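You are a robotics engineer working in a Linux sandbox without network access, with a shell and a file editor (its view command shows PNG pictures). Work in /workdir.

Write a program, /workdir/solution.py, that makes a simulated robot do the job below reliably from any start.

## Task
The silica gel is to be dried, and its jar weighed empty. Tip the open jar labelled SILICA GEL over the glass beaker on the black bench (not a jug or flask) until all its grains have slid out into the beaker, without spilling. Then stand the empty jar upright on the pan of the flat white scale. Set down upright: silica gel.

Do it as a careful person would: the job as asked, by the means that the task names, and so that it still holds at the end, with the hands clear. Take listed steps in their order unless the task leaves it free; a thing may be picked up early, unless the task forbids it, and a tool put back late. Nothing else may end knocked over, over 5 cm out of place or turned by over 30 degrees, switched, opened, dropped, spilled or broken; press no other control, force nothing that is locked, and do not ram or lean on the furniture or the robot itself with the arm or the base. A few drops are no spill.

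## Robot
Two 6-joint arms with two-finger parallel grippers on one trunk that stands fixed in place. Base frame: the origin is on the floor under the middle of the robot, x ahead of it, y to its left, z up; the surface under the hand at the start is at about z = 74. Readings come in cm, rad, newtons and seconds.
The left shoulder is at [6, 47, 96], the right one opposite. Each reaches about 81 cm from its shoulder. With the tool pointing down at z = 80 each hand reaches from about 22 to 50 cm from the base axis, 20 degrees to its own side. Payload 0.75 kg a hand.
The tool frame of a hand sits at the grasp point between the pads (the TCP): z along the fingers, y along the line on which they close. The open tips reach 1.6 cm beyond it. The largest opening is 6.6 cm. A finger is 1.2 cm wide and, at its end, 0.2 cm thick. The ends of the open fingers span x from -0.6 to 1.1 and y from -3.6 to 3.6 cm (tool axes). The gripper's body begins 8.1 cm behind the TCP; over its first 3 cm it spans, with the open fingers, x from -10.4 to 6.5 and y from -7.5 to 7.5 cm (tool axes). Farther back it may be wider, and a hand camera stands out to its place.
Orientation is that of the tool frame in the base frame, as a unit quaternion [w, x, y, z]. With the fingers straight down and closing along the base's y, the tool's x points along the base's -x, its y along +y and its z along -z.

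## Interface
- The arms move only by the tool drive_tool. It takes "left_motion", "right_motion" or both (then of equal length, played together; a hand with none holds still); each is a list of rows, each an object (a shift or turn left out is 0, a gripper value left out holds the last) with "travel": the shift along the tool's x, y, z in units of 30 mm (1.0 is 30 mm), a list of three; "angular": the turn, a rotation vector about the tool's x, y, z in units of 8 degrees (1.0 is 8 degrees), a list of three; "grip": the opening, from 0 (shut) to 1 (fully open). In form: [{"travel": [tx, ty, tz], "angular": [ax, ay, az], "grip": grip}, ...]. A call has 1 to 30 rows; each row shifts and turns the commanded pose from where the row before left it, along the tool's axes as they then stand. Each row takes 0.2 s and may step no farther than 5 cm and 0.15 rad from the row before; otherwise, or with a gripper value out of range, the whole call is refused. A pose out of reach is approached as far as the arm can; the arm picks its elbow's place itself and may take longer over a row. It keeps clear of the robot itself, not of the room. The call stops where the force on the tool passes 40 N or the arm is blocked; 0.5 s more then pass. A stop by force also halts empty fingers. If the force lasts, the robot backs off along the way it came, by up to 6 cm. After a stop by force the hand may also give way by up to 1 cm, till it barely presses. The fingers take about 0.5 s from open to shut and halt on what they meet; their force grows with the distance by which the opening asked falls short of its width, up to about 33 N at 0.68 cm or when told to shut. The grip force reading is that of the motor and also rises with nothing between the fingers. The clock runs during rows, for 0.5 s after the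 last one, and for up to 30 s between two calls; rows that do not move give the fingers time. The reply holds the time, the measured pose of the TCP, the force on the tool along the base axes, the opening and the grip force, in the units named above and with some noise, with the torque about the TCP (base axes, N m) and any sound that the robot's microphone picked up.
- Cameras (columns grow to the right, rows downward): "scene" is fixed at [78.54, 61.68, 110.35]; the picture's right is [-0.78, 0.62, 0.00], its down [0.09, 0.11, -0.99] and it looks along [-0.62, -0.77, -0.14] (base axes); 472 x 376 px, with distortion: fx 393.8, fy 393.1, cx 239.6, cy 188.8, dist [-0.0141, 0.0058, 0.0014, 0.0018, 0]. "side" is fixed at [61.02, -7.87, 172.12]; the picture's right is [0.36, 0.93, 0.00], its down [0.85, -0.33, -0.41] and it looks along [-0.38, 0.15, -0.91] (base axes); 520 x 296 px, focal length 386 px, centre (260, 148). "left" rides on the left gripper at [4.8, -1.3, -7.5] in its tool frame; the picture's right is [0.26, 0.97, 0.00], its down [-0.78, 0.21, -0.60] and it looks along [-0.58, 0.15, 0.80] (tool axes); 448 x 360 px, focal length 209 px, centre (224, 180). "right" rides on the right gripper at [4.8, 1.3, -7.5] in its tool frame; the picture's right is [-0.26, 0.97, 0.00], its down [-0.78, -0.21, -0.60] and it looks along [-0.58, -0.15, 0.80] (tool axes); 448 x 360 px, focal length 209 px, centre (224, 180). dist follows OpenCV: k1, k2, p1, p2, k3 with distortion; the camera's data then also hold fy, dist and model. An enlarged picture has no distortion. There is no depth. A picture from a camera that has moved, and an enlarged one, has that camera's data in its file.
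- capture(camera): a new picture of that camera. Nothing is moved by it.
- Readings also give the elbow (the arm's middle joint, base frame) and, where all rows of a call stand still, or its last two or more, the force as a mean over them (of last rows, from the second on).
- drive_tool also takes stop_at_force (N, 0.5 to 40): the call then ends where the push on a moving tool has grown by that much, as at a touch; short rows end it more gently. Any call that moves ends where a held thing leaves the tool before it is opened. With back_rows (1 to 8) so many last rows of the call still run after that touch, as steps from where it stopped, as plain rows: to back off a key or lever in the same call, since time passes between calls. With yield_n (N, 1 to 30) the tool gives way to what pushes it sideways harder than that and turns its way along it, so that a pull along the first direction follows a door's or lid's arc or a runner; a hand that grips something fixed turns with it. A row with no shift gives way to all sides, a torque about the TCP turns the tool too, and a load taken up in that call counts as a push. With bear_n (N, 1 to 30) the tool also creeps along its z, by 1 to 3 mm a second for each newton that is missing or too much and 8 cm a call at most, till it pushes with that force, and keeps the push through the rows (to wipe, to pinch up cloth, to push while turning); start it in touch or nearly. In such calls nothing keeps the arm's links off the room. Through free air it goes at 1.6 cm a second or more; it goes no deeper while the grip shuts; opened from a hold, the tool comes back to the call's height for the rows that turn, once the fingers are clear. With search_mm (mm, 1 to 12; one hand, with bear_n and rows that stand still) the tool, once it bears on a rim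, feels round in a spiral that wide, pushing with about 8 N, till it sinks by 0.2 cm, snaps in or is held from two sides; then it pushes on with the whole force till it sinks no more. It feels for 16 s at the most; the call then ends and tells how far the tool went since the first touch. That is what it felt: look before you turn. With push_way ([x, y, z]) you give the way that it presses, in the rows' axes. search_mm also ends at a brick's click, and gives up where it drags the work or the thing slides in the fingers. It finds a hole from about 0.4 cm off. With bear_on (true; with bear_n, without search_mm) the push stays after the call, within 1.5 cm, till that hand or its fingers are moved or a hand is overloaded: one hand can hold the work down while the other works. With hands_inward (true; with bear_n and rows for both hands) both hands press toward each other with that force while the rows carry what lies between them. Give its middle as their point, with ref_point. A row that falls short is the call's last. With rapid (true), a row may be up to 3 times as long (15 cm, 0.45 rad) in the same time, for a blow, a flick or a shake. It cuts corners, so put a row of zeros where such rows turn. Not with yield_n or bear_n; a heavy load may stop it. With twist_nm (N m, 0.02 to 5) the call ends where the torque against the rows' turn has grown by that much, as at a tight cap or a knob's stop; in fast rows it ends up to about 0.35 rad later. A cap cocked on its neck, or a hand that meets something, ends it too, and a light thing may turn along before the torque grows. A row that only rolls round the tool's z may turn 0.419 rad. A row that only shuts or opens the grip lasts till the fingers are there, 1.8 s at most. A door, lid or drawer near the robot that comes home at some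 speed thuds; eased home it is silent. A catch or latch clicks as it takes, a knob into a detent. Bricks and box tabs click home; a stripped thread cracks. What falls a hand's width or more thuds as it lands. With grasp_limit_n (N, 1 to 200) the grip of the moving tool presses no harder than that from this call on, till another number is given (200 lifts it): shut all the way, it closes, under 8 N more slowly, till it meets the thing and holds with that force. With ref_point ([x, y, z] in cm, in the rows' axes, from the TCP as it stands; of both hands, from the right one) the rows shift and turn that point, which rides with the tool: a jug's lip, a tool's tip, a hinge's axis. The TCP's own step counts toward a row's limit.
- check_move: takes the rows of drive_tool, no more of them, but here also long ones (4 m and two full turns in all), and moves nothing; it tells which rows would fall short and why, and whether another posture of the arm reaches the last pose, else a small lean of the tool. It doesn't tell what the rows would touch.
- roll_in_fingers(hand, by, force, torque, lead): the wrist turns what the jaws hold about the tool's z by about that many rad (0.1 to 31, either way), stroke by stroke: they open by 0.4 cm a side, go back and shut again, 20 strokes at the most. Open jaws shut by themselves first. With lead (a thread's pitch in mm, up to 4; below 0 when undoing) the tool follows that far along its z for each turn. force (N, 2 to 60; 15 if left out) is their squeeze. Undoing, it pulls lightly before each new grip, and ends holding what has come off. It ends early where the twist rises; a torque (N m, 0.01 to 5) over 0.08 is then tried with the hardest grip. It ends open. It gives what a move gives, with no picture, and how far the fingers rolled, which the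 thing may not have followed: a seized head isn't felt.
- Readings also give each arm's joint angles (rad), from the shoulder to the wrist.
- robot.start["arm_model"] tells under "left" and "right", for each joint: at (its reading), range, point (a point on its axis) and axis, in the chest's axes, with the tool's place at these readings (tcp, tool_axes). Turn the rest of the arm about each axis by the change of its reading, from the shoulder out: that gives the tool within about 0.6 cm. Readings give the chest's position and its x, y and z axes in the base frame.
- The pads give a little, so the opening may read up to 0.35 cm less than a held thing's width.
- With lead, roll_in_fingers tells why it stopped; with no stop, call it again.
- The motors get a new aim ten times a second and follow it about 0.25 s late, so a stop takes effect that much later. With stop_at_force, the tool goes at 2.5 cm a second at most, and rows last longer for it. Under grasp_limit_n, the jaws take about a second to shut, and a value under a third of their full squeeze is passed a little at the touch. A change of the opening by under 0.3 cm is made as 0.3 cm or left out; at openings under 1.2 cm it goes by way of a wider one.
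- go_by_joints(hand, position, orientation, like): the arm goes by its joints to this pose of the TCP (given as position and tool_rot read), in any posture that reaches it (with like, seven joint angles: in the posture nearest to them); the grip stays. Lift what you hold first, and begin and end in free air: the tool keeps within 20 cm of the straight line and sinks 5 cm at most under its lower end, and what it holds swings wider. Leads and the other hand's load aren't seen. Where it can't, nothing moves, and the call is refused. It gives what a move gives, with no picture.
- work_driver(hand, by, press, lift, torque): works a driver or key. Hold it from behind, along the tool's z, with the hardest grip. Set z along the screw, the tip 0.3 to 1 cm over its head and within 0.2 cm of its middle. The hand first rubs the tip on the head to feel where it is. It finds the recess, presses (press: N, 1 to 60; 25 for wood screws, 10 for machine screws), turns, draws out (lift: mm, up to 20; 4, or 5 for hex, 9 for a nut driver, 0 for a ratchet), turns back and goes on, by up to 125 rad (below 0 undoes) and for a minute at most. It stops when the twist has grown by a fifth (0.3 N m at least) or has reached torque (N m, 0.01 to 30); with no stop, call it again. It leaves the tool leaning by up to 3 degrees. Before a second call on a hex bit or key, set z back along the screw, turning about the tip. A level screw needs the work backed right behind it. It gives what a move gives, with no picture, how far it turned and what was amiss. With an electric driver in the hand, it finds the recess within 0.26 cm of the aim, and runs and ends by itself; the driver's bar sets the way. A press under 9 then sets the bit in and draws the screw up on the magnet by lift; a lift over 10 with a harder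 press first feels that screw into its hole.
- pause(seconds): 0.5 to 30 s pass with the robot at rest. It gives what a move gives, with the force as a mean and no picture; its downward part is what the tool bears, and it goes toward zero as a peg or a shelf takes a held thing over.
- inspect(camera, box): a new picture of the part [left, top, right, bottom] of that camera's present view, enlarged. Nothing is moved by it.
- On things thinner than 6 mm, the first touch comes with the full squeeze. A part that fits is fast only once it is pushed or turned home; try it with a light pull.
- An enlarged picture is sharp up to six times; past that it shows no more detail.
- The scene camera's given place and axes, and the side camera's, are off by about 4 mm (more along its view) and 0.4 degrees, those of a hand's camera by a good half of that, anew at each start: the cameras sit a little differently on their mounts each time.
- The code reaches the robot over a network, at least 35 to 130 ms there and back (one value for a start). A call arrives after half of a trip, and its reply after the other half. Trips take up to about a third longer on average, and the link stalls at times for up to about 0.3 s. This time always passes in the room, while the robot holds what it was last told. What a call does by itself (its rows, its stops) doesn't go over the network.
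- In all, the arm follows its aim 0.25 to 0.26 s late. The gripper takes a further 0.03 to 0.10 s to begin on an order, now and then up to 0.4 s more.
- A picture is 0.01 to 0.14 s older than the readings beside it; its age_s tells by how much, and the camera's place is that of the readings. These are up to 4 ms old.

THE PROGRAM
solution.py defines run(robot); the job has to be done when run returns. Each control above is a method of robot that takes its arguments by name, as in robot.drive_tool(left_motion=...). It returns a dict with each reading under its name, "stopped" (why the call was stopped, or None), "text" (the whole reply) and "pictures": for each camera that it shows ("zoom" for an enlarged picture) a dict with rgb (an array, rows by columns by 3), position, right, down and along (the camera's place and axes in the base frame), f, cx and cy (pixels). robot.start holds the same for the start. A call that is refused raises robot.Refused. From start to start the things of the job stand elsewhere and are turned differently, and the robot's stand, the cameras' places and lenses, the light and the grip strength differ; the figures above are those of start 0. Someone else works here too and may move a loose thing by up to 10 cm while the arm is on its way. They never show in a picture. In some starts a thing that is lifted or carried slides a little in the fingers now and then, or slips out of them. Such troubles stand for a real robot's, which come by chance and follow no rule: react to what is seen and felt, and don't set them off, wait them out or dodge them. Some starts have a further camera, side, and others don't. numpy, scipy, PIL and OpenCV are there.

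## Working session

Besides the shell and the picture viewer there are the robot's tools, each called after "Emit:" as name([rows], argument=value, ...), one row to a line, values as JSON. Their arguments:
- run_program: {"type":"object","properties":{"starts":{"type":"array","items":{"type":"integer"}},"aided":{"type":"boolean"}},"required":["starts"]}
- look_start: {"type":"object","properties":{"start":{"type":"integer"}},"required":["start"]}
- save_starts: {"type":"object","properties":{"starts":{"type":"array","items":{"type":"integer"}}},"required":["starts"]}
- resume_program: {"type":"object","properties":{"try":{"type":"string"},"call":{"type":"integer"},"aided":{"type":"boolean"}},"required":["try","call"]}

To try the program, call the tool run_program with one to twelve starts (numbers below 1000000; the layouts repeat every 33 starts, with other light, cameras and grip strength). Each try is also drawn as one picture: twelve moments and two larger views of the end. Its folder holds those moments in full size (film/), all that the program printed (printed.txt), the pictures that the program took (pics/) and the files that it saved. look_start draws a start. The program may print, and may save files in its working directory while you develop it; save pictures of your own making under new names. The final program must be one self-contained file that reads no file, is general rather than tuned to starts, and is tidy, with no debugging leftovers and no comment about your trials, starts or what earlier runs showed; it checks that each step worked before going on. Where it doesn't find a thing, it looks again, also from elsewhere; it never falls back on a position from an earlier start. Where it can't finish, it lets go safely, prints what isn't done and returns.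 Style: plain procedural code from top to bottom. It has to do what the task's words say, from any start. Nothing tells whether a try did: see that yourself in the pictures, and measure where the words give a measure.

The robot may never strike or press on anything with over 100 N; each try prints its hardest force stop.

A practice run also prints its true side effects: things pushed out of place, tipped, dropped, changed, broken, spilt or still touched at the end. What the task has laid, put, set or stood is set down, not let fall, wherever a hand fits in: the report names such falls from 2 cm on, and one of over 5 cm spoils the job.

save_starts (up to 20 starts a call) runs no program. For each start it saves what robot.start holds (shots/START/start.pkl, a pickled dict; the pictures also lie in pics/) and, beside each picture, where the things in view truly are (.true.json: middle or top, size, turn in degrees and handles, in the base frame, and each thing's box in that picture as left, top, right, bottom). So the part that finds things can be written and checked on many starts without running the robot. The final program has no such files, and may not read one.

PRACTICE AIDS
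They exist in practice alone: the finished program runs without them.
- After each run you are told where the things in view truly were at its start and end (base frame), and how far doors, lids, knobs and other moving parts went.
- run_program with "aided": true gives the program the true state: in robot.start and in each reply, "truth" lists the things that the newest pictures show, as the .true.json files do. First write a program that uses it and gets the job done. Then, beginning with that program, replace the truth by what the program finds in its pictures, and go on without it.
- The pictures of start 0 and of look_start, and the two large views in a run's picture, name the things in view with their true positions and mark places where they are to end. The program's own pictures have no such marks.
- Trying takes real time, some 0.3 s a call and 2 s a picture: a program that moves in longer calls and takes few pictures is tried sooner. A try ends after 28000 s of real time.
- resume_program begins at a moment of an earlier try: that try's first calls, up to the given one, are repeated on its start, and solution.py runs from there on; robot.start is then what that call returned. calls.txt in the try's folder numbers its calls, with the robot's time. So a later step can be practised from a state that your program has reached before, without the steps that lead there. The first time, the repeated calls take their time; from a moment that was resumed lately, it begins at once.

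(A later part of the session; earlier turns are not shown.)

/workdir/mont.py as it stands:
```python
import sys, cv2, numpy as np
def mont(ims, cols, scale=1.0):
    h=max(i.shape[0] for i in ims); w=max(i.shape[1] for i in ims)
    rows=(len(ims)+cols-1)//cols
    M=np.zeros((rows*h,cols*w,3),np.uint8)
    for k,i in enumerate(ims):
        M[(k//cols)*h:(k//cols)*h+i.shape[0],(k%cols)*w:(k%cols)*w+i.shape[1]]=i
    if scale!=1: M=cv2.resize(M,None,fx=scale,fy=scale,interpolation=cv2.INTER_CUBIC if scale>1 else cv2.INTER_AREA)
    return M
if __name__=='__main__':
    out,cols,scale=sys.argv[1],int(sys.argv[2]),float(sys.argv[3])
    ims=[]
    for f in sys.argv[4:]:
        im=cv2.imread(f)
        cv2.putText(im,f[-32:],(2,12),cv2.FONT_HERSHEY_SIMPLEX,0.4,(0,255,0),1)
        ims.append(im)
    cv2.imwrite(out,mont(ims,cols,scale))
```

Emit:
run_program(starts=[0], aided=true)

```text
start 0: the program ran to its end; ended at 9 s after 19 calls; force stops 0; side effects: none; picture: runs/003_start0/film.png
truly, at the start (base frame, cm): silica gel jar middle [48.4, 5.0, 78.6], turned 152.0 degrees; lab beaker middle [44.8, 18.5, 78.7], turned 144.0 degrees; bench scale pan top [32.3, -17.0, 75.8], turned -90.0 degrees; bench scale middle [30.5, -17.0, 74.9], turned -90.0 degrees; bench scale tare button middle [21.9, -22.5, 75.9], slid to -0.0 (shut 0.0, open 0.2); lab thermometer middle [21.0, 30.0, 74.5], turned -90.0 degrees; soapy water tray middle [47.8, -20.0, 76.1], turned -90.0 degrees
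truly, at the end (base frame, cm): silica gel jar middle [48.4, 5.0, 78.6], turned 152.0 degrees; lab beaker middle [44.8, 18.5, 78.7], turned 144.0 degrees; bench scale pan top [32.3, -17.0, 75.8], turned -90.0 degrees; marker pen middle [55.5, 22.5, 74.9], turned -82.0 degrees; method sheet middle [68.4, 5.4, 74.0], its own corners [[55.7, 14.7, 74.0], [55.5, -3.5, 74.0], [81.2, -3.9, 74.0], [81.4, 14.3, 74.0]], 100% lying open; ultrasonic cleaner start key middle [65.4, -9.3, 81.5], slid to -0.0 (shut 0.0, open 0.2); bench scale middle [30.5, -17.0, 74.9], turned -90.0 degrees; soapy water tray middle [47.8, -20.0, 76.1], turned -90.0 degrees; lab thermometer middle [21.0, 30.0, 74.5], turned -90.0 degrees; spare lead plug middle [68.4, -5.8, 74.8], turned -90.0 degrees; spare valve knob middle [75.3, 13.2, 75.5], turned to -0.0 degrees (shut 0.0, open 180.0); steel ferrule middle [75.5, 4.7, 74.4], turned -90.0 degrees; foam pad middle [66.2, -18.4, 88.2]; slit foam collar middle [66.5, -18.7, 90.7]; ultrasonic cleaner lid middle [66.2, -19.6, 86.7], turned to -0.0 degrees (shut 0.0, open 100.0); ultrasonic cleaner middle [67.1, -19.4, 80.2], turned -92.0 degrees
truly, parts that move: bench scale tare button slides from 0 (shut) to 2 (open) mm: -0 at the start, -0 to -0 on the way, -0 at the end; ultrasonic cleaner start key slides from 0 (shut) to 2 (open) mm: -0 at the start, -0 to -0 on the way, -0 at the end; spare valve knob turns from 0 (shut) to 180 (open) degrees: -0 at the start, -0 to -0 on the way, -0 at the end; front organiser lid turns from 0 (shut) to 100 (open) degrees: -0 at the start, -0 to -0 on the way, -0 at the end; ultrasonic cleaner lid turns from 0 (shut) to 100 (open) degrees: -0 at the start, -0 to -0 on the way, -0 at the end
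6.0, 9.3], 'yaw': 152.0, 'tilt': 0, 'foot_top_z': [74.0, 83.3]}, {'name': 'lab beaker', 'centre': [44.8, 18.5, 78.7], 'size': [7.5, 7.1, 9.5], 'yaw': 144.0, 'tilt': 0, 'foot_top_z': [74.0, 83.5]}, {'name': 'bench scale pan', 'top': [32.3, -17.0, 75.8], 'size': [14.6, 14.0], 'yaw': -90.0}, {'name': 'marker pen', 'centre': [55.5, 22.5, 74.9], 'size': [13.5, 2.0, 1.8], 'yaw': -82.0, 'tilt': 0, 'foot_top_z': [74.0, 75.8]}, {'name': 'method sheet', 'centre': [68.4, 5.4, 74.0], 'corners': [[81.2, -3.9, 74.0], [81.4, 14.3, 74.0], [55.7, 14.7, 74.0], [55.5, -3.5, 74.0]], 'top_z': 74.1, 'own_corners': [[55.7, 14.7, 74.0], [55.5, -3.5, 74.0], [81.2, -3.9, 74.0], [81.4, 14.3, 74.0]], 'lies_open': 1.0}, {'name': 'ultrasonic cleaner start key', 'centre': [65.4, -9.3, 81.5], 'handles': [[65.4, -9.1, 81.5]], 'moves': 'slides', 'axis': [-0.03, -1.0, 0.0], 'now': -0.0, 'shut_open': [0.0, 0.2]}, {'name': 'bench scale', 'centre': [30.5, -17.0, 74.9], 'size': [17.0, 22.0, 1.8], 'yaw': -90.0, 'tilt': 0, 'foot_top_z': [74.0, 75.8]}, {'name': 'soapy water tray', 'centre': [47.8, -20.0, 76.1], 'size': [14.0, 8.8, 4.2], 'yaw': -90.0, 'tilt': 0, 'foot_top_z': [74.0, 78.2]}, {'name': 'lab thermometer', 'centre': [21.0, 30.0, 74.5], 'size': [30.0, 1.1, 1.1], 'yaw': -90.0, 'tilt': 0, 'foot_top_z': [74.0, 75.1]}, {'name': 'spare lead plug', 'centre': [68.4, -5.8, 74.8], 'size': [2.2, 4.5, 1.6], 'yaw': -90.0, 'tilt': 0, 'foot_top_z': [74.0, 75.6]}, {'name': 'spare valve knob', 'centre': [75.3, 13.2, 75.5], 'handles': [[75.2, 13.1, 75.4]], 'moves': 'turns', 'axis': [-0.85, -0.5, -0.15], 'pivot': [76.3, 13.7, 75.6], 'now': -0.0, 'shut_open': [0.0, 180.0]}, {'name': 'steel ferrule', 'centre': [75.5, 4.7, 74.4], 'size': [2.5, 2.4, 0.8], 'yaw': -90.0, 'tilt': 0, 'foot_top_z': [74.0, 74.8]}, {'name': 'foam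 pad', 'centre': [66.2, -18.4, 88.2], 'corners': [[73.5, -20.8, 88.6], [69.9, -11.4, 87.7], [59.7, -13.5, 88.2], [63.3, -25.8, 87.5]], 'top_z': 89.4}, {'name': 'slit foam collar', 'centre': [66.5, -18.7, 90.7], 'corners': [[72.5, -23.0, 91.3], [72.2, -13.7, 91.8], [60.7, -13.4, 90.7], [61.5, -24.8, 91.1]], 'top_z': 91.9}, {'name': 'ultrasonic cleaner lid', 'centre': [66.2, -19.6, 86.7], 'handles': [[53.7, -19.3, 86.8]], 'moves': 'turns', 'axis': [0.03, 1.0, 0.0], 'pivot': [77.6, -19.9, 86.8], 'now': -0.0, 'shut_open': [0.0, 100.0]}, {'name': 'ultrasonic cleaner', 'centre': [67.1, -19.4, 80.2], 'size': [20.0, 25.0, 12.5], 'yaw': -92.0, 'tilt': 0, 'foot_top_z': [74.0, 86.5]}], 'pictures': {}}
```

```bash
cd /workdir; ls runs/003_start0 runs/003_start0/pics; cat runs/003_start0/calls.txt | cut -c1-200; cut -c1-330 runs/003_start0/printed.txt | head -120
```

```text
runs/003_start0:
calls.txt
film
film.png
pics
printed.txt
solution.py

runs/003_start0/pics:
000_left.json
000_left.png
000_right.json
000_right.png
000_scene.json
000_scene.png
000_side.json
000_side.png
001_zoom.json
001_zoom.png
002_zoom.json
002_zoom.png
003_zoom.json
003_zoom.png
004_zoom.json
004_zoom.png
006_left.json
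006_left.png
012_left.json
012_left.png
014_left.json
014_left.png
016_left.json
016_left.png
017_zoom.json
017_zoom.png
018_scene.json
018_scene.png
019_side.json
019_side.png
1 0.0 s inspect
2 0.1 s inspect
3 0.1 s inspect
4 0.2 s inspect
5 2.8 s go_by_joints
6 2.8 s capture
7 3.8 s drive_tool
8 4.8 s drive_tool
9 5.7 s drive_tool
10 6.7 s drive_tool
11 6.7 s capture
12 7.7 s drive_tool
13 7.7 s capture
14 8.7 s drive_tool
15 8.7 s capture
16 8.8 s inspect
17 8.8 s capture
18 8.9 s capture
19 8.9 s check_move
[{'name': 'silica gel jar', 'centre': [48.4, 5.0, 78.6], 'size': [6.0, 6.0, 9.3], 'yaw': 152.0, 'tilt': 0, 'foot_top_z': [74.0, 83.3]}, {'name': 'lab beaker', 'centre': [44.8, 18.5, 78.7], 'size': [7.5, 7.1, 9.5], 'yaw': 144.0, 'tilt': 0, 'foot_top_z': [74.0, 83.5]}, {'name': 'bench scale pan', 'top': [32.3, -17.0, 75.8], 'size'
{'position': array([ 78.54,  61.68, 110.35]), 'right': array([-0.7815,  0.6239,  0.    ]), 'down': array([ 0.0853,  0.1068, -0.9906]), 'along': array([-0.6181, -0.7742, -0.1366]), 'f': 1839.7, 'cx': 562.5, 'cy': -441.0, 'age_s': 0.048, 'rgb': (376, 472, 3)}
{'position': array([ 78.54,  61.68, 110.35]), 'right': array([-0.7815,  0.6239,  0.    ]), 'down': array([ 0.0853,  0.1068, -0.9906]), 'along': array([-0.6181, -0.7742, -0.1366]), 'f': 2199.1, 'cx': 262.5, 'cy': -672.3, 'age_s': 0.098, 'rgb': (376, 472, 3)}
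{'position': array([ 61.02,  -7.87, 172.12]), 'right': array([0.3568, 0.9342, 0.    ]), 'down': array([ 0.8534, -0.326 , -0.4067]), 'along': array([-0.3799,  0.1451, -0.9136]), 'f': 1427.6, 'cx': 145.3, 'cy': -207.2, 'age_s': 0.066, 'rgb': (296, 520, 3)}
{'position': array([ 61.02,  -7.87, 172.12]), 'right': array([0.3568, 0.9342, 0.    ]), 'down': array([ 0.8534, -0.326 , -0.4067]), 'along': array([-0.3799,  0.1451, -0.9136]), 'f': 1427.6, 'cx': -21.2, 'cy': -81.4, 'age_s': 0.04, 'rgb': (296, 520, 3)}
3.70 times; it has an f, cx and cy of its own
[39.35744752 13.95724538 91.32792206] [0.35389942490666987, 0.3515297766196301, 0.8543887913257211, -0.14560840105383532]
time_s: 2.8
left_position: [39.07, 13.97, 89.76]
left_tool_rot: [0.336, 0.355, 0.861, -0.139]
left_force: [9.3, -8.9, -4.4]
left_wrist_torque: [0.22, 0.28, 0.08]
left_finger_gap: 6.6
left_grasp_force: 0.0
left_joint angles: [0.785, 0.169, 0.0, 2.136, -0.023, 0.091, 0.024]
left_elbow: [13.69, 39.29, 124.59]
right_position: [27.4, -9.51, 111.5]
right_tool_rot: [-0.004, -0.001, 1.0, -0.006]
right_force: [-1.9, -5.0, -3.9]
right_wrist_torque: [0.08, 0.07, 0.01]
right_finger_gap: 6.6
right_grasp_force: 0.1
right_joint angles: [1.052, 0.307, 0.0, 0.972, 0.0, 1.878, 1.051]
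right_elbow: [13.31, -34.21, 122.79]
chest position: [-0.01, -0.0, 96.0]
chest axes: [[1.0, 0.0, 0.0], [0.0, 1.0, 0.0], [0.0, 0.0, 1.0]]
dict_keys(['stopped', 'text', 'time_s', 'left_position', 'left_tool_rot', 'left_force', 'left_wrist_torque', 'left_finger_gap', 'left_grasp_force', 'left_joint angles', 'left_elbow', 'right_position', 'right_tool_rot', 'right_force', 'right_wrist_torque', 'right_finger_gap', 'right_grasp_force', 'right_joint angles', 'right_elbo
taken
dict_keys(['stopped', 'text', 'taken', 'truth', 'pictures'])
[{'name': 'silica gel jar', 'centre': [48.4, 5.0, 78.6], 'size': [6.0, 6.0, 9.3], 'yaw': 152.0, 'tilt': 0, 'foot_top_z': [74.0, 83.3]}, {'name': 'lab beaker', 'centre': [44.8, 18.5, 78.7], 'size': [7.5, 7.1, 9.5], 'yaw': 144.0, 'tilt': 0, 'foot_top_z': [74.0, 83.5]}, {'name': 'bench scale pan', 'top': [32.3, -17.0, 75.8], 'size'
[39.07, 13.99, 89.76] [0.336, 0.355, 0.861, -0.139] 3.8 []
[39.08, 14.02, 89.77] [0.338, 0.356, 0.86, -0.138] 4.8 []
[39.07, 14.03, 89.79] [0.338, 0.356, 0.86, -0.138] 5.7 []
time_s: 5.7
left_position: [39.07, 14.03, 89.79]
left_tool_rot: [0.338, 0.356, 0.86, -0.138]
left_force: [7.9, -7.4, -4.8]
left_mean force: [8.74, -8.04, -4.2]
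left_wrist_torque: [0.18, 0.27, 0.07]
left_finger_gap: 6.6
left_grasp_force: 0.1
left_joint angles: [0.785, 0.169, 0.0, 2.138, -0.031, 0.089, 0.031]
left_elbow: [13.69, 39.29, 124.59]
right_position: [27.39, -9.5, 111.51]
right_tool_rot: [-0.004, -0.001, 1.0, -0.006]
right_force: [-2.8, -3.4, -3.2]
right_mean force: [-2.08, -4.42, -2.74]
right_wrist_torque: [0.07, 0.09, 0.04]
right_finger_gap: 6.6
right_grasp_force: 0.0
right_joint angles: [1.052, 0.307, 0.0, 0.97, 0.0, 1.878, 1.051]
right_elbow: [13.31, -34.21, 122.79]
left joints allow a turn about the tool's z of: [3.142, -3.142]
chest position: [-0.01, -0.0, 96.0]
chest axes: [[1.0, 0.0, 0.0], [0.0, 1.0, 0.0], [0.0, 0.0, 1.0]]
[40.28, 12.73, 88.58] [0.343, 0.355, 0.858, -0.142] 6.7 [40.8645396  12.46437115 89.20660172]
[41.88, 11.26, 86.41] [0.343, 0.356, 0.858, -0.142] 7.7 [42.37163168 10.97149692 87.08528137]
[43.37, 9.91, 84.25] [0.344, 0.355, 0.858, -0.141] 8.7 [43.87872376  9.47862269 84.96396103]
{'stopped': None, 'text': 'left hand would fall short: row 1 (row 1: joint 2 at its end (1 is at the shoulder); short by 8.0 cm and 0.0 rad; no clear posture reaches the last pose from here)', 'left hand would fall short': 'row 1 (row 1: joint 2 at its end (1 is at the shoulder); short by 8.0 cm and 0.0 rad; no clear posture rea
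```

```bash
cd /workdir; python3 mont.py v/a.png 3 1.2 runs/003_start0/pics/{001_zoom,002_zoom,003_zoom,004_zoom,006_left,012_left,014_left,016_left,017_zoom,018_scene,019_side}.png
```

```text
(no output)
```

View /workdir/v/a.png

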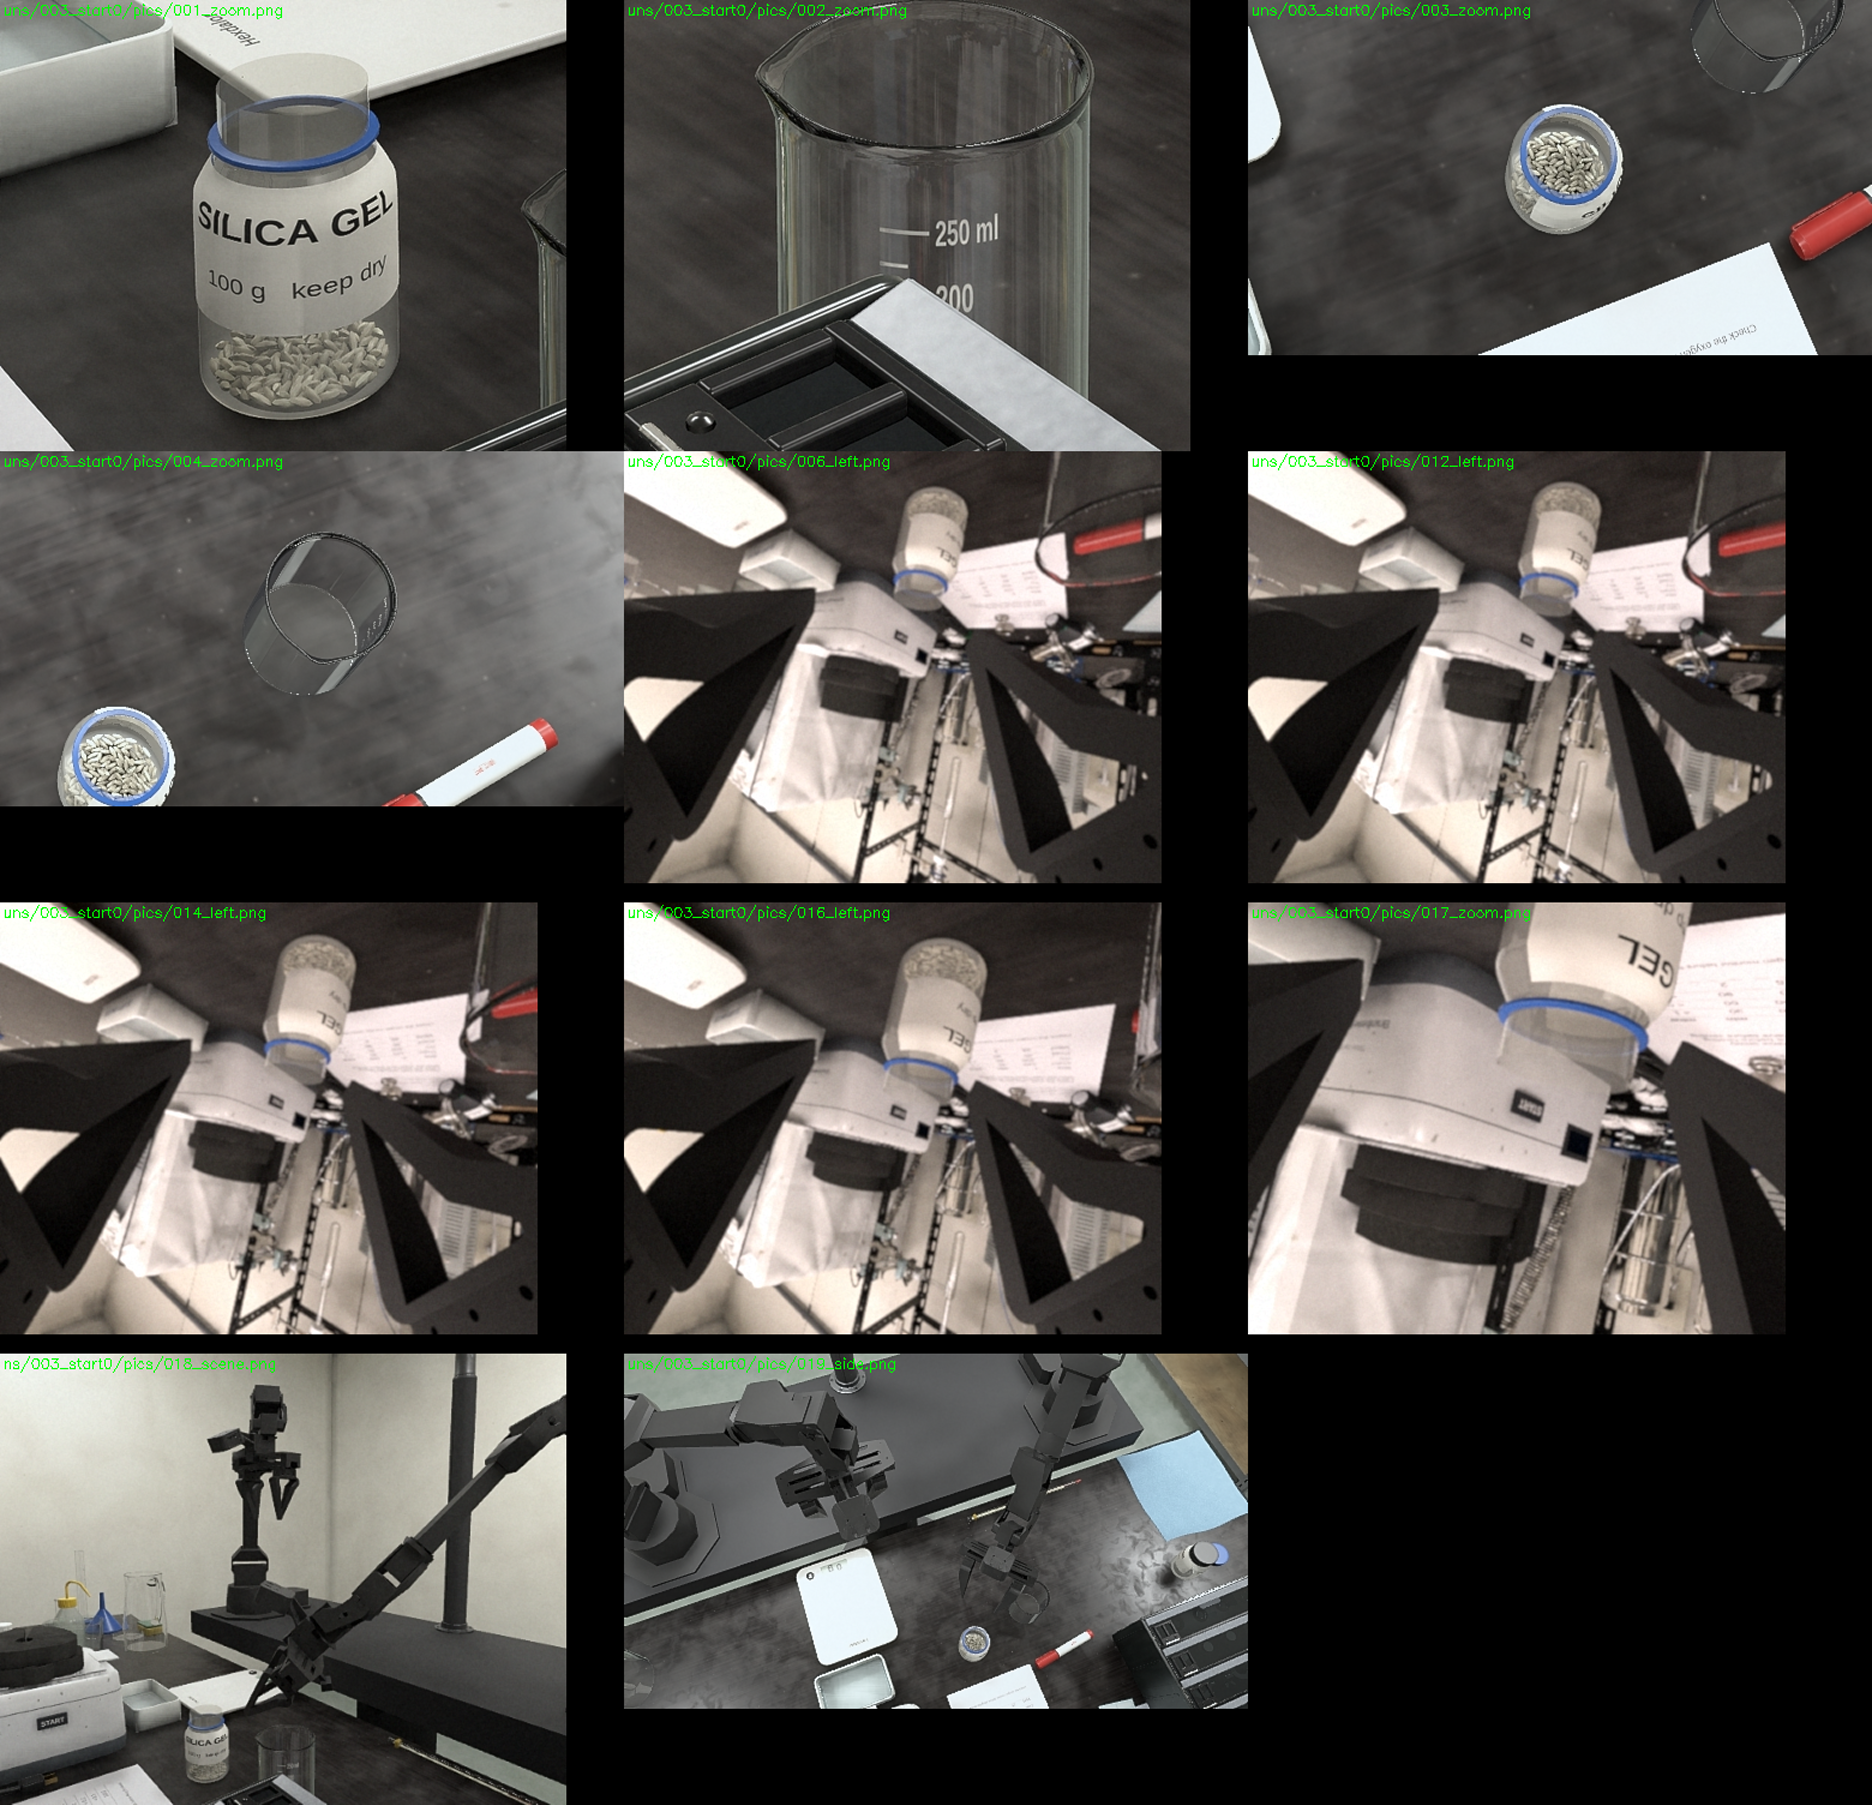

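```bash
cd /workdir; python3 - <<'E'
import ast
L=open('runs/003_start0/printed.txt').read().split('\n')
for l in L:
    if l.startswith("[{'name'"):
        t=ast.literal_eval(l)
        print(t[0],t[1],len(t))
E
cat > lib.py <<'E'
import numpy as np, json, cv2, pickle, glob, os
from scipy.spatial.transform import Rotation as Rot
def loadpic(p):
    c=json.load(open(p[:-4]+'.json'))
    for k in ('position','right','down','along','dist'):
        if k in c: c[k]=np.array(c[k],float)
    c['rgb']=cv2.imread(p)[:,:,::-1].copy()
    return c
def proj(c,P):
    d=np.asarray(P,float)-c['position']; z=d@c['along']
    x=(d@c['right'])/z; y=(d@c['down'])/z
    if 'dist' in c:
        k1,k2,p1,p2,k3=c['dist']; r2=x*x+y*y; g=1+k1*r2+k2*r2*r2+k3*r2**3
        x,y=x*g+2*p1*x*y+p2*(r2+2*x*x), y*g+p1*(r2+2*y*y)+2*p2*x*y
    return np.stack([c['cx']+c['f']*x,c['cy']+c.get('fy',c['f'])*y],-1)
def circle(c,r,n=60,ax=None):
    a=np.linspace(0,2*np.pi,n,endpoint=False)
    if ax is None: e1,e2=np.array([1.,0,0]),np.array([0,1.,0])
    else:
        e1=np.cross(ax,[0.3,0.5,0.81]); e1/=np.linalg.norm(e1); e2=np.cross(ax,e1)
    return np.asarray(c,float)+r*(np.outer(np.cos(a),e1)+np.outer(np.sin(a),e2))
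def draw(im,uv,col=(0,255,0),s=1,closed=True):
    cv2.polylines(im,[np.round(uv*s*16).astype(np.int32)],closed,col,1,cv2.LINE_AA,4)
def truth(i):
    th={}
    for f in glob.glob(f'/workdir/shots/{i}/pics/*.true.json'):
        for t in json.load(open(f))['things']: th[t['name']]=t
    return th
def q2R(q): return Rot.from_quat([q[1],q[2],q[3],q[0]]).as_matrix()
E
python3 - <<'E'
from lib import *
from mont import mont
ims=[]
for i in (1,8,10,14,20,31):
    s=pickle.load(open(f'shots/{i}/start.pkl','rb')); T=truth(i)
    c=s['pictures']['left']; im=cv2.resize(c['rgb'][:,:,::-1],None,fx=1.4,fy=1.4)
    j=T['silica gel jar']['centre']; b=T['lab beaker']['centre']; sc=T['bench scale']['centre']
    draw(im,proj(c,circle([j[0],j[1],81.7],2.5)),s=1.4)
    draw(im,proj(c,circle([b[0],b[1],83.5],3.5)),s=1.4);draw(im,proj(c,circle([b[0],b[1],74],3.5)),s=1.4)
    draw(im,proj(c,np.array([[sc[0]+a*11,sc[1]+e*8.5,75.8] for a,e in ((1,1),(1,-1),(-1,-1),(-1,1))])),s=1.4)
    t=T['lab thermometer']['centre']; draw(im,proj(c,np.array([[t[0],t[1]-15,74.5],[t[0],t[1]+15,74.5]])),s=1.4)
    ims.append(im)
cv2.imwrite('v/a.png',mont(ims,3))
E
```

```text
{'name': 'silica gel jar', 'centre': [48.4, 5.0, 78.6], 'size': [6.0, 6.0, 9.3], 'yaw': 152.0, 'tilt': 0, 'foot_top_z': [74.0, 83.3]} {'name': 'lab beaker', 'centre': [44.8, 18.5, 78.7], 'size': [7.5, 7.1, 9.5], 'yaw': 144.0, 'tilt': 0, 'foot_top_z': [74.0, 83.5]} 7
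{'name': 'silica gel jar', 'centre': [48.4, 5.0, 78.6], 'size': [6.0, 6.0, 9.3], 'yaw': 152.0, 'tilt': 0, 'foot_top_z': [74.0, 83.3]} {'name': 'lab beaker', 'centre': [44.8, 18.5, 78.7], 'size': [7.5, 7.1, 9.5], 'yaw': 144.0, 'tilt': 0, 'foot_top_z': [74.0, 83.5]} 16
```

View /workdir/v/a.png

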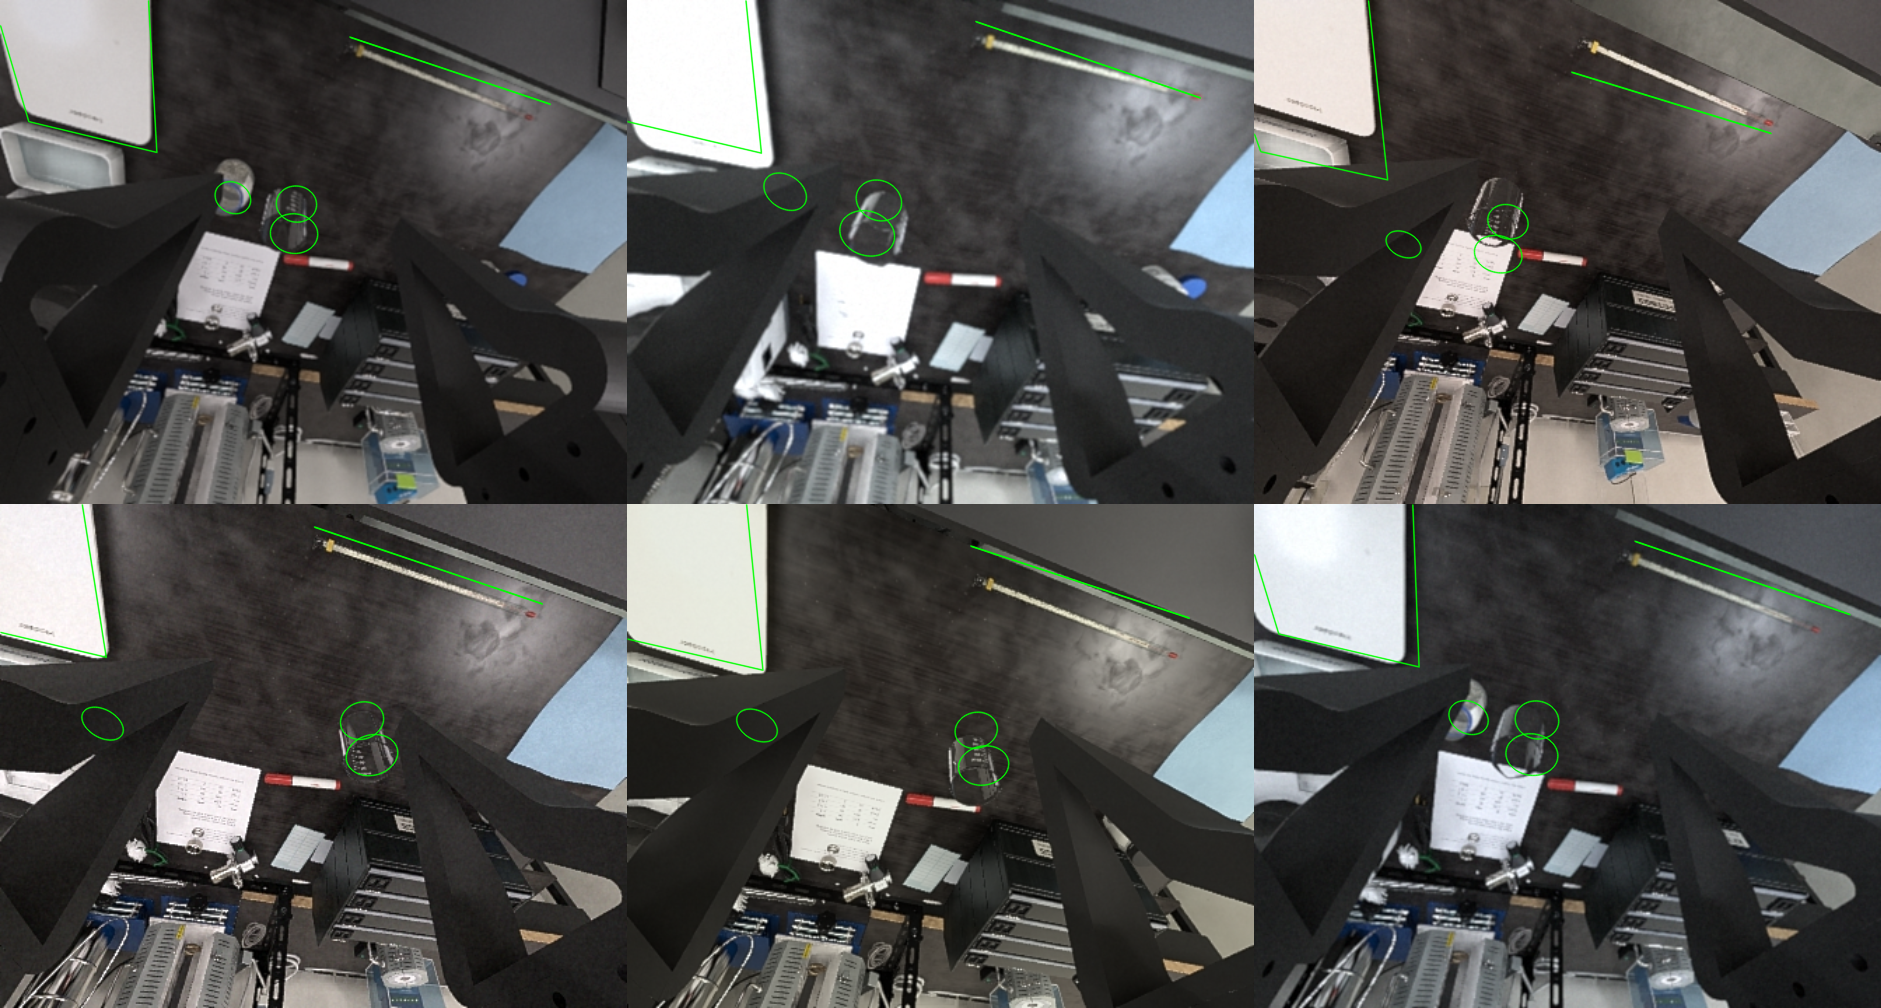

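```bash
cd /workdir; python3 - <<'E'
from lib import *
from mont import mont
c=loadpic('runs/003_start0/pics/001_zoom.png')
S=3
im=cv2.resize(c['rgb'][:,:,::-1],None,fx=S,fy=S,interpolation=cv2.INTER_CUBIC)
raw=im.copy()
off=np.array([-1.5,-1.0])
J=[48.4,5.0]
import sys
for z,r in ((74,3.0),(83.3,2.2),(81.9,2.5),(80.3,3.0)):
    uv=proj(c,circle([J[0],J[1],z],r)); print(z,r,uv.min(0),uv.max(0))
    draw(im,uv+off,s=S)
cv2.imwrite('v/a.png',np.hstack([raw[90:1090,420:1070],im[90:1090,420:1070]]))
E
```

```text
74 3.0 [156.90215022 263.43989222] [323.00738237 351.6475104 ]
83.3 2.2 [171.9805869   39.77757157] [296.13559712  89.73596487]
81.9 2.5 [164.55107892  72.3211316 ] [305.24897897 131.70503802]
80.3 3.0 [151.60282149 107.15706844] [319.93400419 181.97706223]
```

View /workdir/v/a.png

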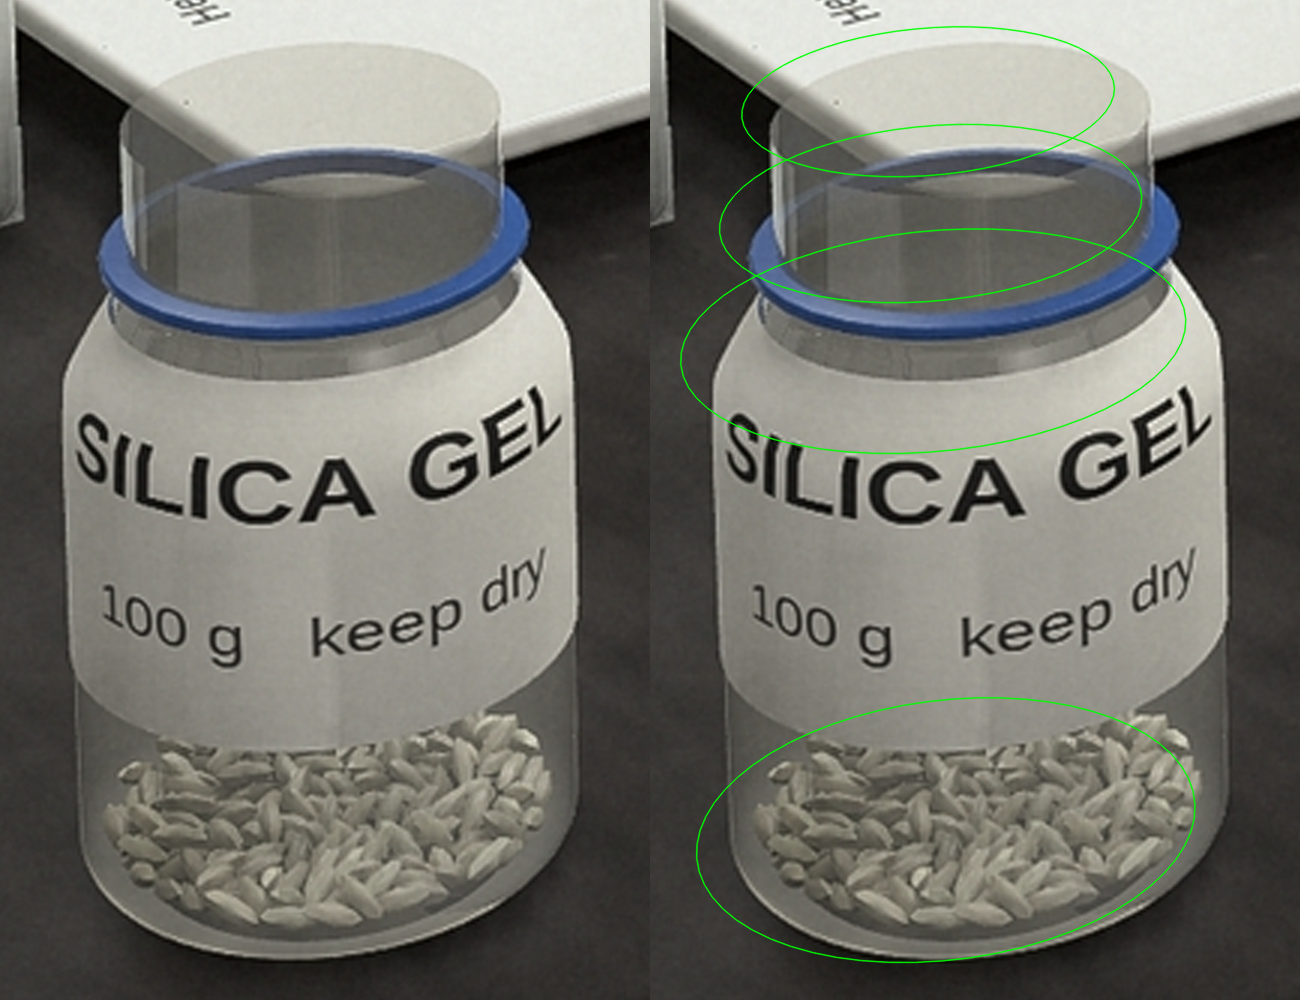

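```bash
cd /workdir; cat > base.py <<'E'
import numpy as np, cv2, pickle, time
from scipy.spatial.transform import Rotation as Rot
from scipy.optimize import least_squares
np.set_printoptions(precision=2, suppress=True, linewidth=200)
UP=np.array([0,0,1.])
def q2R(q): return Rot.from_quat([q[1],q[2],q[3],q[0]]).as_matrix()
def R2q(R):
    q=Rot.from_matrix(R).as_quat(); return [float(q[3]),float(q[0]),float(q[1]),float(q[2])]
def rv(v): return Rot.from_rotvec(v).as_matrix()
def lg(R): return Rot.from_matrix(R).as_rotvec()
def tool(yaw,pitch,roll=0):
    z=np.array([np.cos(pitch)*np.cos(yaw),np.cos(pitch)*np.sin(yaw),-np.sin(pitch)])
    y=np.array([-np.sin(yaw),np.cos(yaw),0]); x=np.cross(y,z)
    return np.c_[x,y,z]@rv([0,0,roll])
def proj(c,P):
    d=np.asarray(P,float)-c['position']; z=d@c['along']
    return np.stack([c['cx']+c['f']*(d@c['right'])/z,c['cy']+c['f']*(d@c['down'])/z],-1)
def circle(c,r,n=60,ax=UP):
    a=np.linspace(0,2*np.pi,n,endpoint=False)
    e1=np.cross(ax,[0.3,0.5,0.81]); e1/=np.linalg.norm(e1); e2=np.cross(ax,e1)
    return np.asarray(c,float)+r*(np.outer(np.cos(a),e1)+np.outer(np.sin(a),e2))
def blue(rgb):
    f=cv2.GaussianBlur(rgb.astype(np.float32),(0,0),0.8)
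    return (f[...,2]-f[...,0])/(f[...,2]+f[...,0]+30)
def ringfit(c,c0,ax0,tol=3.0,sax=0.05):
    b=blue(c['rgb']); v,u=np.nonzero(b>0.15)
    px=np.c_[u,v]+0.5
    dist=np.linalg.norm(c0-c['position']); sc=c['f']/dist
    near=np.linalg.norm(px-proj(c,c0),axis=1)<(2.5+tol)*sc
    px=px[near]
    n,lab,st,_=cv2.connectedComponentsWithStats((b>0.15).astype(np.uint8))
    l=lab[v[near],u[near]]
    if len(l)<10: return None
    px=px[l==np.bincount(l).argmax()]
    px=px[::max(1,len(px)//400)]
    def res(x):
        ax=rv(x[3:])@ax0
        uv=proj(c,circle(x[:3],2.42,120,ax))
        a,e=uv,np.roll(uv,-1,0)-uv
        t=np.clip(((px[:,None]-a)*e).sum(2)/(e*e).sum(1),0,1)
        d=np.linalg.norm(px[:,None]-a-t[...,None]*e,axis=2).min(1)
        s=c['f']/((x[:3]-c['position'])@c['along'])
        return np.r_[d/s/0.1*np.sqrt(30/len(px)),x[3:]/sax,(x[:3]-c0)/3]
    m=px.mean(0); ray=c['along']+c['right']*(m[0]-c['cx'])/c['f']+c['down']*(m[1]-c['cy'])/c['f']
    best=None
    for dz in (0,-0.5,0.5):
        x0=np.r_[c['position']+ray/np.linalg.norm(ray)*dist+ax0*dz,0,0,0]
        r=least_squares(res,x0,diff_step=1e-5)
        if best is None or r.cost<best.cost: best=r
    return best.x[:3],rv(best.x[3:])@ax0,best.cost,len(px)
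class Arm:
    def __init__(s,robot,hand):
        s.robot=robot; s.h=hand; s.r=robot.start; s.Rc=s.R; s.S=np.array([6,47 if hand=='left' else -47,96.]); s.pc=s.p
    @property
    def p(s): return np.array(s.r[s.h+'_position'])
    @property
    def R(s): return q2R(s.r[s.h+'_tool_rot'])
    @property
    def q(s): return np.array(s.r[s.h+'_joint angles'])
    def jump(s,p,R,like=None):
        kw={} if like is None else {'like':like}
        s.r=s.robot.go_by_joints(hand=s.h,position=list(map(float,p)),orientation=R2q(R),**kw); s.pc,s.Rc=np.array(p),R
    def path(s,poses,step=1.5,turn=0.08,grip=None,**kw):
        rows=[]; dp=s.pc-s.p; dR=s.R.T@s.Rc
        dRw=s.Rc@s.R.T
        for p,R in poses:
            p=p+dp; R=dRw@R
            w=lg(s.Rc.T@R); n=max(1,int(np.ceil(max(np.linalg.norm(p-s.pc)/step,np.linalg.norm(w)/turn))))
            d=(p-s.pc)/n
            for k in range(n):
                row={'travel':[float(x) for x in s.Rc.T@d/3],'angular':[float(x) for x in np.degrees(w/n)/8]}
                if grip is not None: row['grip']=grip
                rows.append(row); s.pc=s.pc+d; s.Rc=s.Rc@rv(w/n)
        for k in range(0,len(rows),30):
            s.r=s.robot.drive_tool(**{s.h+'_motion':rows[k:k+30]},**kw)
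            if s.r['stopped']: print('STOPPED',s.r['stopped']); break
    def goto(s,p,R,n=1,**kw):
        for k in range(n):
            s.path([(p,R)],**kw)
            if np.linalg.norm(s.p-p)<0.15: break
    def grip(s,g,**kw):
        s.r=s.robot.drive_tool(**{s.h+'_motion':[{'grip':g}]},**kw)
    def state(s,tag=''):
        print(tag,'t',s.r['time_s'],'p',s.p,'cmd-p',s.pc-s.p,'dR',np.degrees(lg(s.Rc@s.R.T)),'q',s.q,'F',s.r[s.h+'_force'],'gap',s.r[s.h+'_finger_gap'],s.r[s.h+'_grasp_force'], [k+':'+str(v) for k,v in s.r.items() if 'sound' in k or 'heard' in k])
def zoom(robot,cam,c,P,half):
    u,v=proj(c,P); h=half*c['f']/((P-c['position'])@c['along']); H,W=c['rgb'].shape[:2]
    box=[int(max(0,u-h)),int(max(0,v-h)),int(min(W,u+h)),int(min(H,v+h))]
    return robot.inspect(camera=cam,box=box)
def tr(r,name):
    for t in r['truth']:
        if t['name']==name: return t
E
cat > exp1.py <<'E'
def run(robot):
    s=robot.start
    jar=np.array(tr(s,'silica gel jar')['centre']); bk=np.array(tr(s,'lab beaker')['centre']); pan=np.array(tr(s,'bench scale pan')['top'])
    A=Arm(robot,'left')
    P=np.radians(22)
    yaw=np.arctan2(jar[1]-47,jar[0]-6)+np.radians(20)
    R=tool(yaw,P)
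    u=np.array([np.cos(yaw),np.sin(yaw),0])
    A.jump(jar-u*10+UP*20,R,like=[0.7,0.3,0,1.8,0,-0.5,0]); A.state('jump')
    A.goto(jar-u*9+UP*3,R,2); A.state('pre')
    ring=np.array([jar[0],jar[1],81.7]); ax=UP
    for back,up in ((6,1.0),(4,0.3),(2,0),(0,0),(0,0)):
        c=robot.capture(camera='left')['pictures']['left']
        ring,ax,cost,n=ringfit(c,ring,UP)
        print('ring',ring,ax,cost,n,'in tool',A.R.T@(ring-A.p),A.R.T@ax)
        A.goto(ring-ax*3.1-u*back+UP*up,R,2,step=1.0); A.state('app')
    A.grip(0); A.state('grip')
    r=robot.capture(camera='left'); c=r['pictures']['left']; print(tr(r,'silica gel jar'))
    ring,ax,cost,n=ringfit(c,ring,UP); rt=A.R.T@(ring-A.p); at=A.R.T@ax
    print('ring',ring,ax,cost,n,'in tool',rt,at)
    A.goto(A.p+UP*14,R); A.state('lift')
    r=robot.capture(camera='left'); c=r['pictures']['left']; print(tr(r,'silica gel jar'))
    ring,ax,cost,n=ringfit(c,A.p+A.R@rt,A.R@at); rt=A.R.T@(ring-A.p); at=A.R.T@ax
    print('ring',ring,ax,cost,n,'in tool',rt,at,'pred centre',ring-3.05*ax)
    yaw=np.arctan2(bk[1]-47,bk[0]-6)
    for roll,pitch in ((0,22),(40,22),(70,22),(90,20),(100,20),(110,20),(120,18),(130,16),(140,14),(150,12),(160,10),(170,8)):
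        R=tool(yaw,np.radians(pitch),-np.radians(roll))
        a=R@at
        h=a-UP*a[2]; h=h/np.linalg.norm(h) if roll else np.array([np.sin(yaw),-np.cos(yaw),0])
        dn=h*a[2]-UP*np.sqrt(1-a[2]**2)
        lip=R@rt+1.6*a+2.2*dn
        tgt=np.array([bk[0],bk[1],83.5+2.5+max(0,8.5*a[2])])-h*1.0
        A.goto(tgt-lip,R,2,turn=0.06); A.state('roll %d tilt %.0f'%(roll,np.degrees(np.arccos(a[2]))))
        robot.pause(seconds=1)
        r=zoom(robot,'scene',s['pictures']['scene'],bk+UP*7,13)
        print('   ',tr(r,'silica gel jar'),'pred',A.p+A.R@(rt-3.05*at),np.degrees(np.arccos((A.R@at)[2])),tr(r,'lab beaker'))
        if roll in (0,90,130,170):
            robot.capture(camera='left'); zoom(robot,'side',s['pictures']['side'],bk+UP*7,13)
    print(A.r['text'])
    A.goto(A.p+UP*8,A.R)
    A.path([(A.p,tool(yaw,P,-np.radians(r))) for r in (120,60,0)]); A.state('back')
    yaw=np.arctan2(pan[1]-47,pan[0]-6); R=tool(yaw,P)
    foot=R@(rt-7.7*at)
    A.goto(pan+UP*15-foot,R); A.goto(pan+UP*2-foot,R,2); A.state('over')
    r=robot.capture(camera='left'); r=zoom(robot,'scene',s['pictures']['scene'],pan+UP*5,13)
    print('   ',tr(r,'silica gel jar'),'pred',A.p+A.R@(rt-3.05*at))
    for k in range(8):
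        A.r=robot.drive_tool(left_motion=[{'travel':list(A.Rc.T@(-UP*0.25)/3)}]*2); A.pc=A.pc-UP*0.5; A.state('down'); print(tr(A.r,'silica gel jar'))
    A.grip(1); A.state('open')
    A.goto(A.p-R[:,2]*10,R); A.goto(A.p+UP*10,R)
    r=zoom(robot,'scene',s['pictures']['scene'],bk,10)
    r=zoom(robot,'scene',s['pictures']['scene'],pan+UP*3,10)
E
cat base.py exp1.py > solution.py
```

```text
(no output)
```

Emit:
run_program(starts=[0], aided=true)

```text
start 0: the program crashed; ended at 7 s after 4 calls; force stops 0; side effects: none; picture: runs/004_start0/film.png
truly, at the start (base frame, cm): silica gel jar middle [48.4, 5.0, 78.6], turned 152.0 degrees; lab beaker middle [44.8, 18.5, 78.7], turned 144.0 degrees; bench scale pan top [32.3, -17.0, 75.8], turned -90.0 degrees; bench scale middle [30.5, -17.0, 74.9], turned -90.0 degrees; bench scale tare button middle [21.9, -22.5, 75.9], slid to -0.0 (shut 0.0, open 0.2); lab thermometer middle [21.0, 30.0, 74.5], turned -90.0 degrees; soapy water tray middle [47.8, -20.0, 76.1], turned -90.0 degrees
truly, at the end (base frame, cm): silica gel jar middle [48.4, 5.0, 78.6], turned 152.0 degrees; lab beaker middle [44.8, 18.5, 78.7], turned 144.0 degrees; bench scale pan top [32.3, -17.0, 75.8], turned -90.0 degrees; marker pen middle [55.5, 22.5, 74.9], turned -82.0 degrees; bench scale middle [30.5, -17.0, 74.9], turned -90.0 degrees; lab thermometer middle [21.0, 30.0, 74.5], turned -90.0 degrees; soapy water tray middle [47.8, -20.0, 76.1], turned -90.0 degrees; method sheet middle [68.4, 5.4, 74.0], its own corners [[55.7, 14.7, 74.0], [55.5, -3.5, 74.0], [81.2, -3.9, 74.0], [81.4, 14.3, 74.0]], 100% lying open; ultrasonic cleaner start key middle [65.4, -9.3, 81.5], slid to -0.0 (shut 0.0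, open 0.2); spare lead plug middle [68.4, -5.8, 74.8], turned -90.0 degrees; bench scale tare button middle [21.9, -22.5, 75.9], slid to -0.0 (shut 0.0, open 0.2); spare valve knob middle [75.3, 13.2, 75.5], turned to -0.0 degrees (shut 0.0, open 180.0); steel ferrule middle [75.5, 4.7, 74.4], turned -90.0 degrees; foam pad middle [66.2, -18.4, 88.2]; ultrasonic cleaner lid middle [66.2, -19.6, 86.7], turned to -0.0 degrees (shut 0.0, open 100.0); slit foam collar middle [66.5, -18.7, 90.7]
truly, parts that move: bench scale tare button slides from 0 (shut) to 2 (open) mm: -0 at the start, -0 to -0 on the way, -0 at the end; ultrasonic cleaner start key slides from 0 (shut) to 2 (open) mm: -0 at the start, -0 to -0 on the way, -0 at the end; ultrasonic cleaner lid turns from 0 (shut) to 100 (open) degrees: -0 at the start, -0 to -0 on the way, -0 at the end; spare valve knob turns from 0 (shut) to 180 (open) degrees: -0 at the start, -0 to -0 on the way, -0 at the end
jump t 3.4 p [39.42  9.15 96.89] cmd-p [-0.1   0.03  1.71] dR [-1.54 -1.23  0.06] q [ 1.06  0.2   0.    2.08  1.28 -0.61 -0.95] F [7.7, -10.3, -5.6] gap 6.6 0.0 []
pre t 6.9 p [40.19  8.77 81.7 ] cmd-p [ 0.4  -0.33  0.47] dR [-0.41 -0.43 -0.  ] q [ 1.05  0.64  0.    2.08  0.79 -0.87 -0.32] F [-7.1, 8.8, 6.1] gap 6.6 0.0 []
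Traceback (most recent call last):
  File "solution.py", line 105, in run
    ring,ax,cost,n=ringfit(c,ring,UP)
    ^^^^^^^^^^^^^^
TypeError: cannot unpack non-iterable NoneType object
```

```bash
cd /workdir; python3 - <<'E'
from lib import *
from base import blue
c=loadpic('runs/004_start0/pics/004_left.png')
b=blue(c['rgb']); print(b.max())
im=c['rgb'][:,:,::-1].copy()
draw(im,proj(c,circle([48.4,5,81.7],2.5)))
o=np.hstack([im,cv2.cvtColor(np.clip(128+b*400,0,255).astype(np.uint8),cv2.COLOR_GRAY2BGR)])
cv2.imwrite('v/a.png',cv2.resize(o,None,fx=1.6,fy=1.6))
E
```

```text
Traceback (most recent call last):
  File "<stdin>", line 3, in <module>
  File "/workdir/lib.py", line 4, in loadpic
    c=json.load(open(p[:-4]+'.json'))
                ~~~~^^^^^^^^^^^^^^^^
FileNotFoundError: [Errno 2] No such file or directory: 'runs/004_start0/pics/004_left.json'
```

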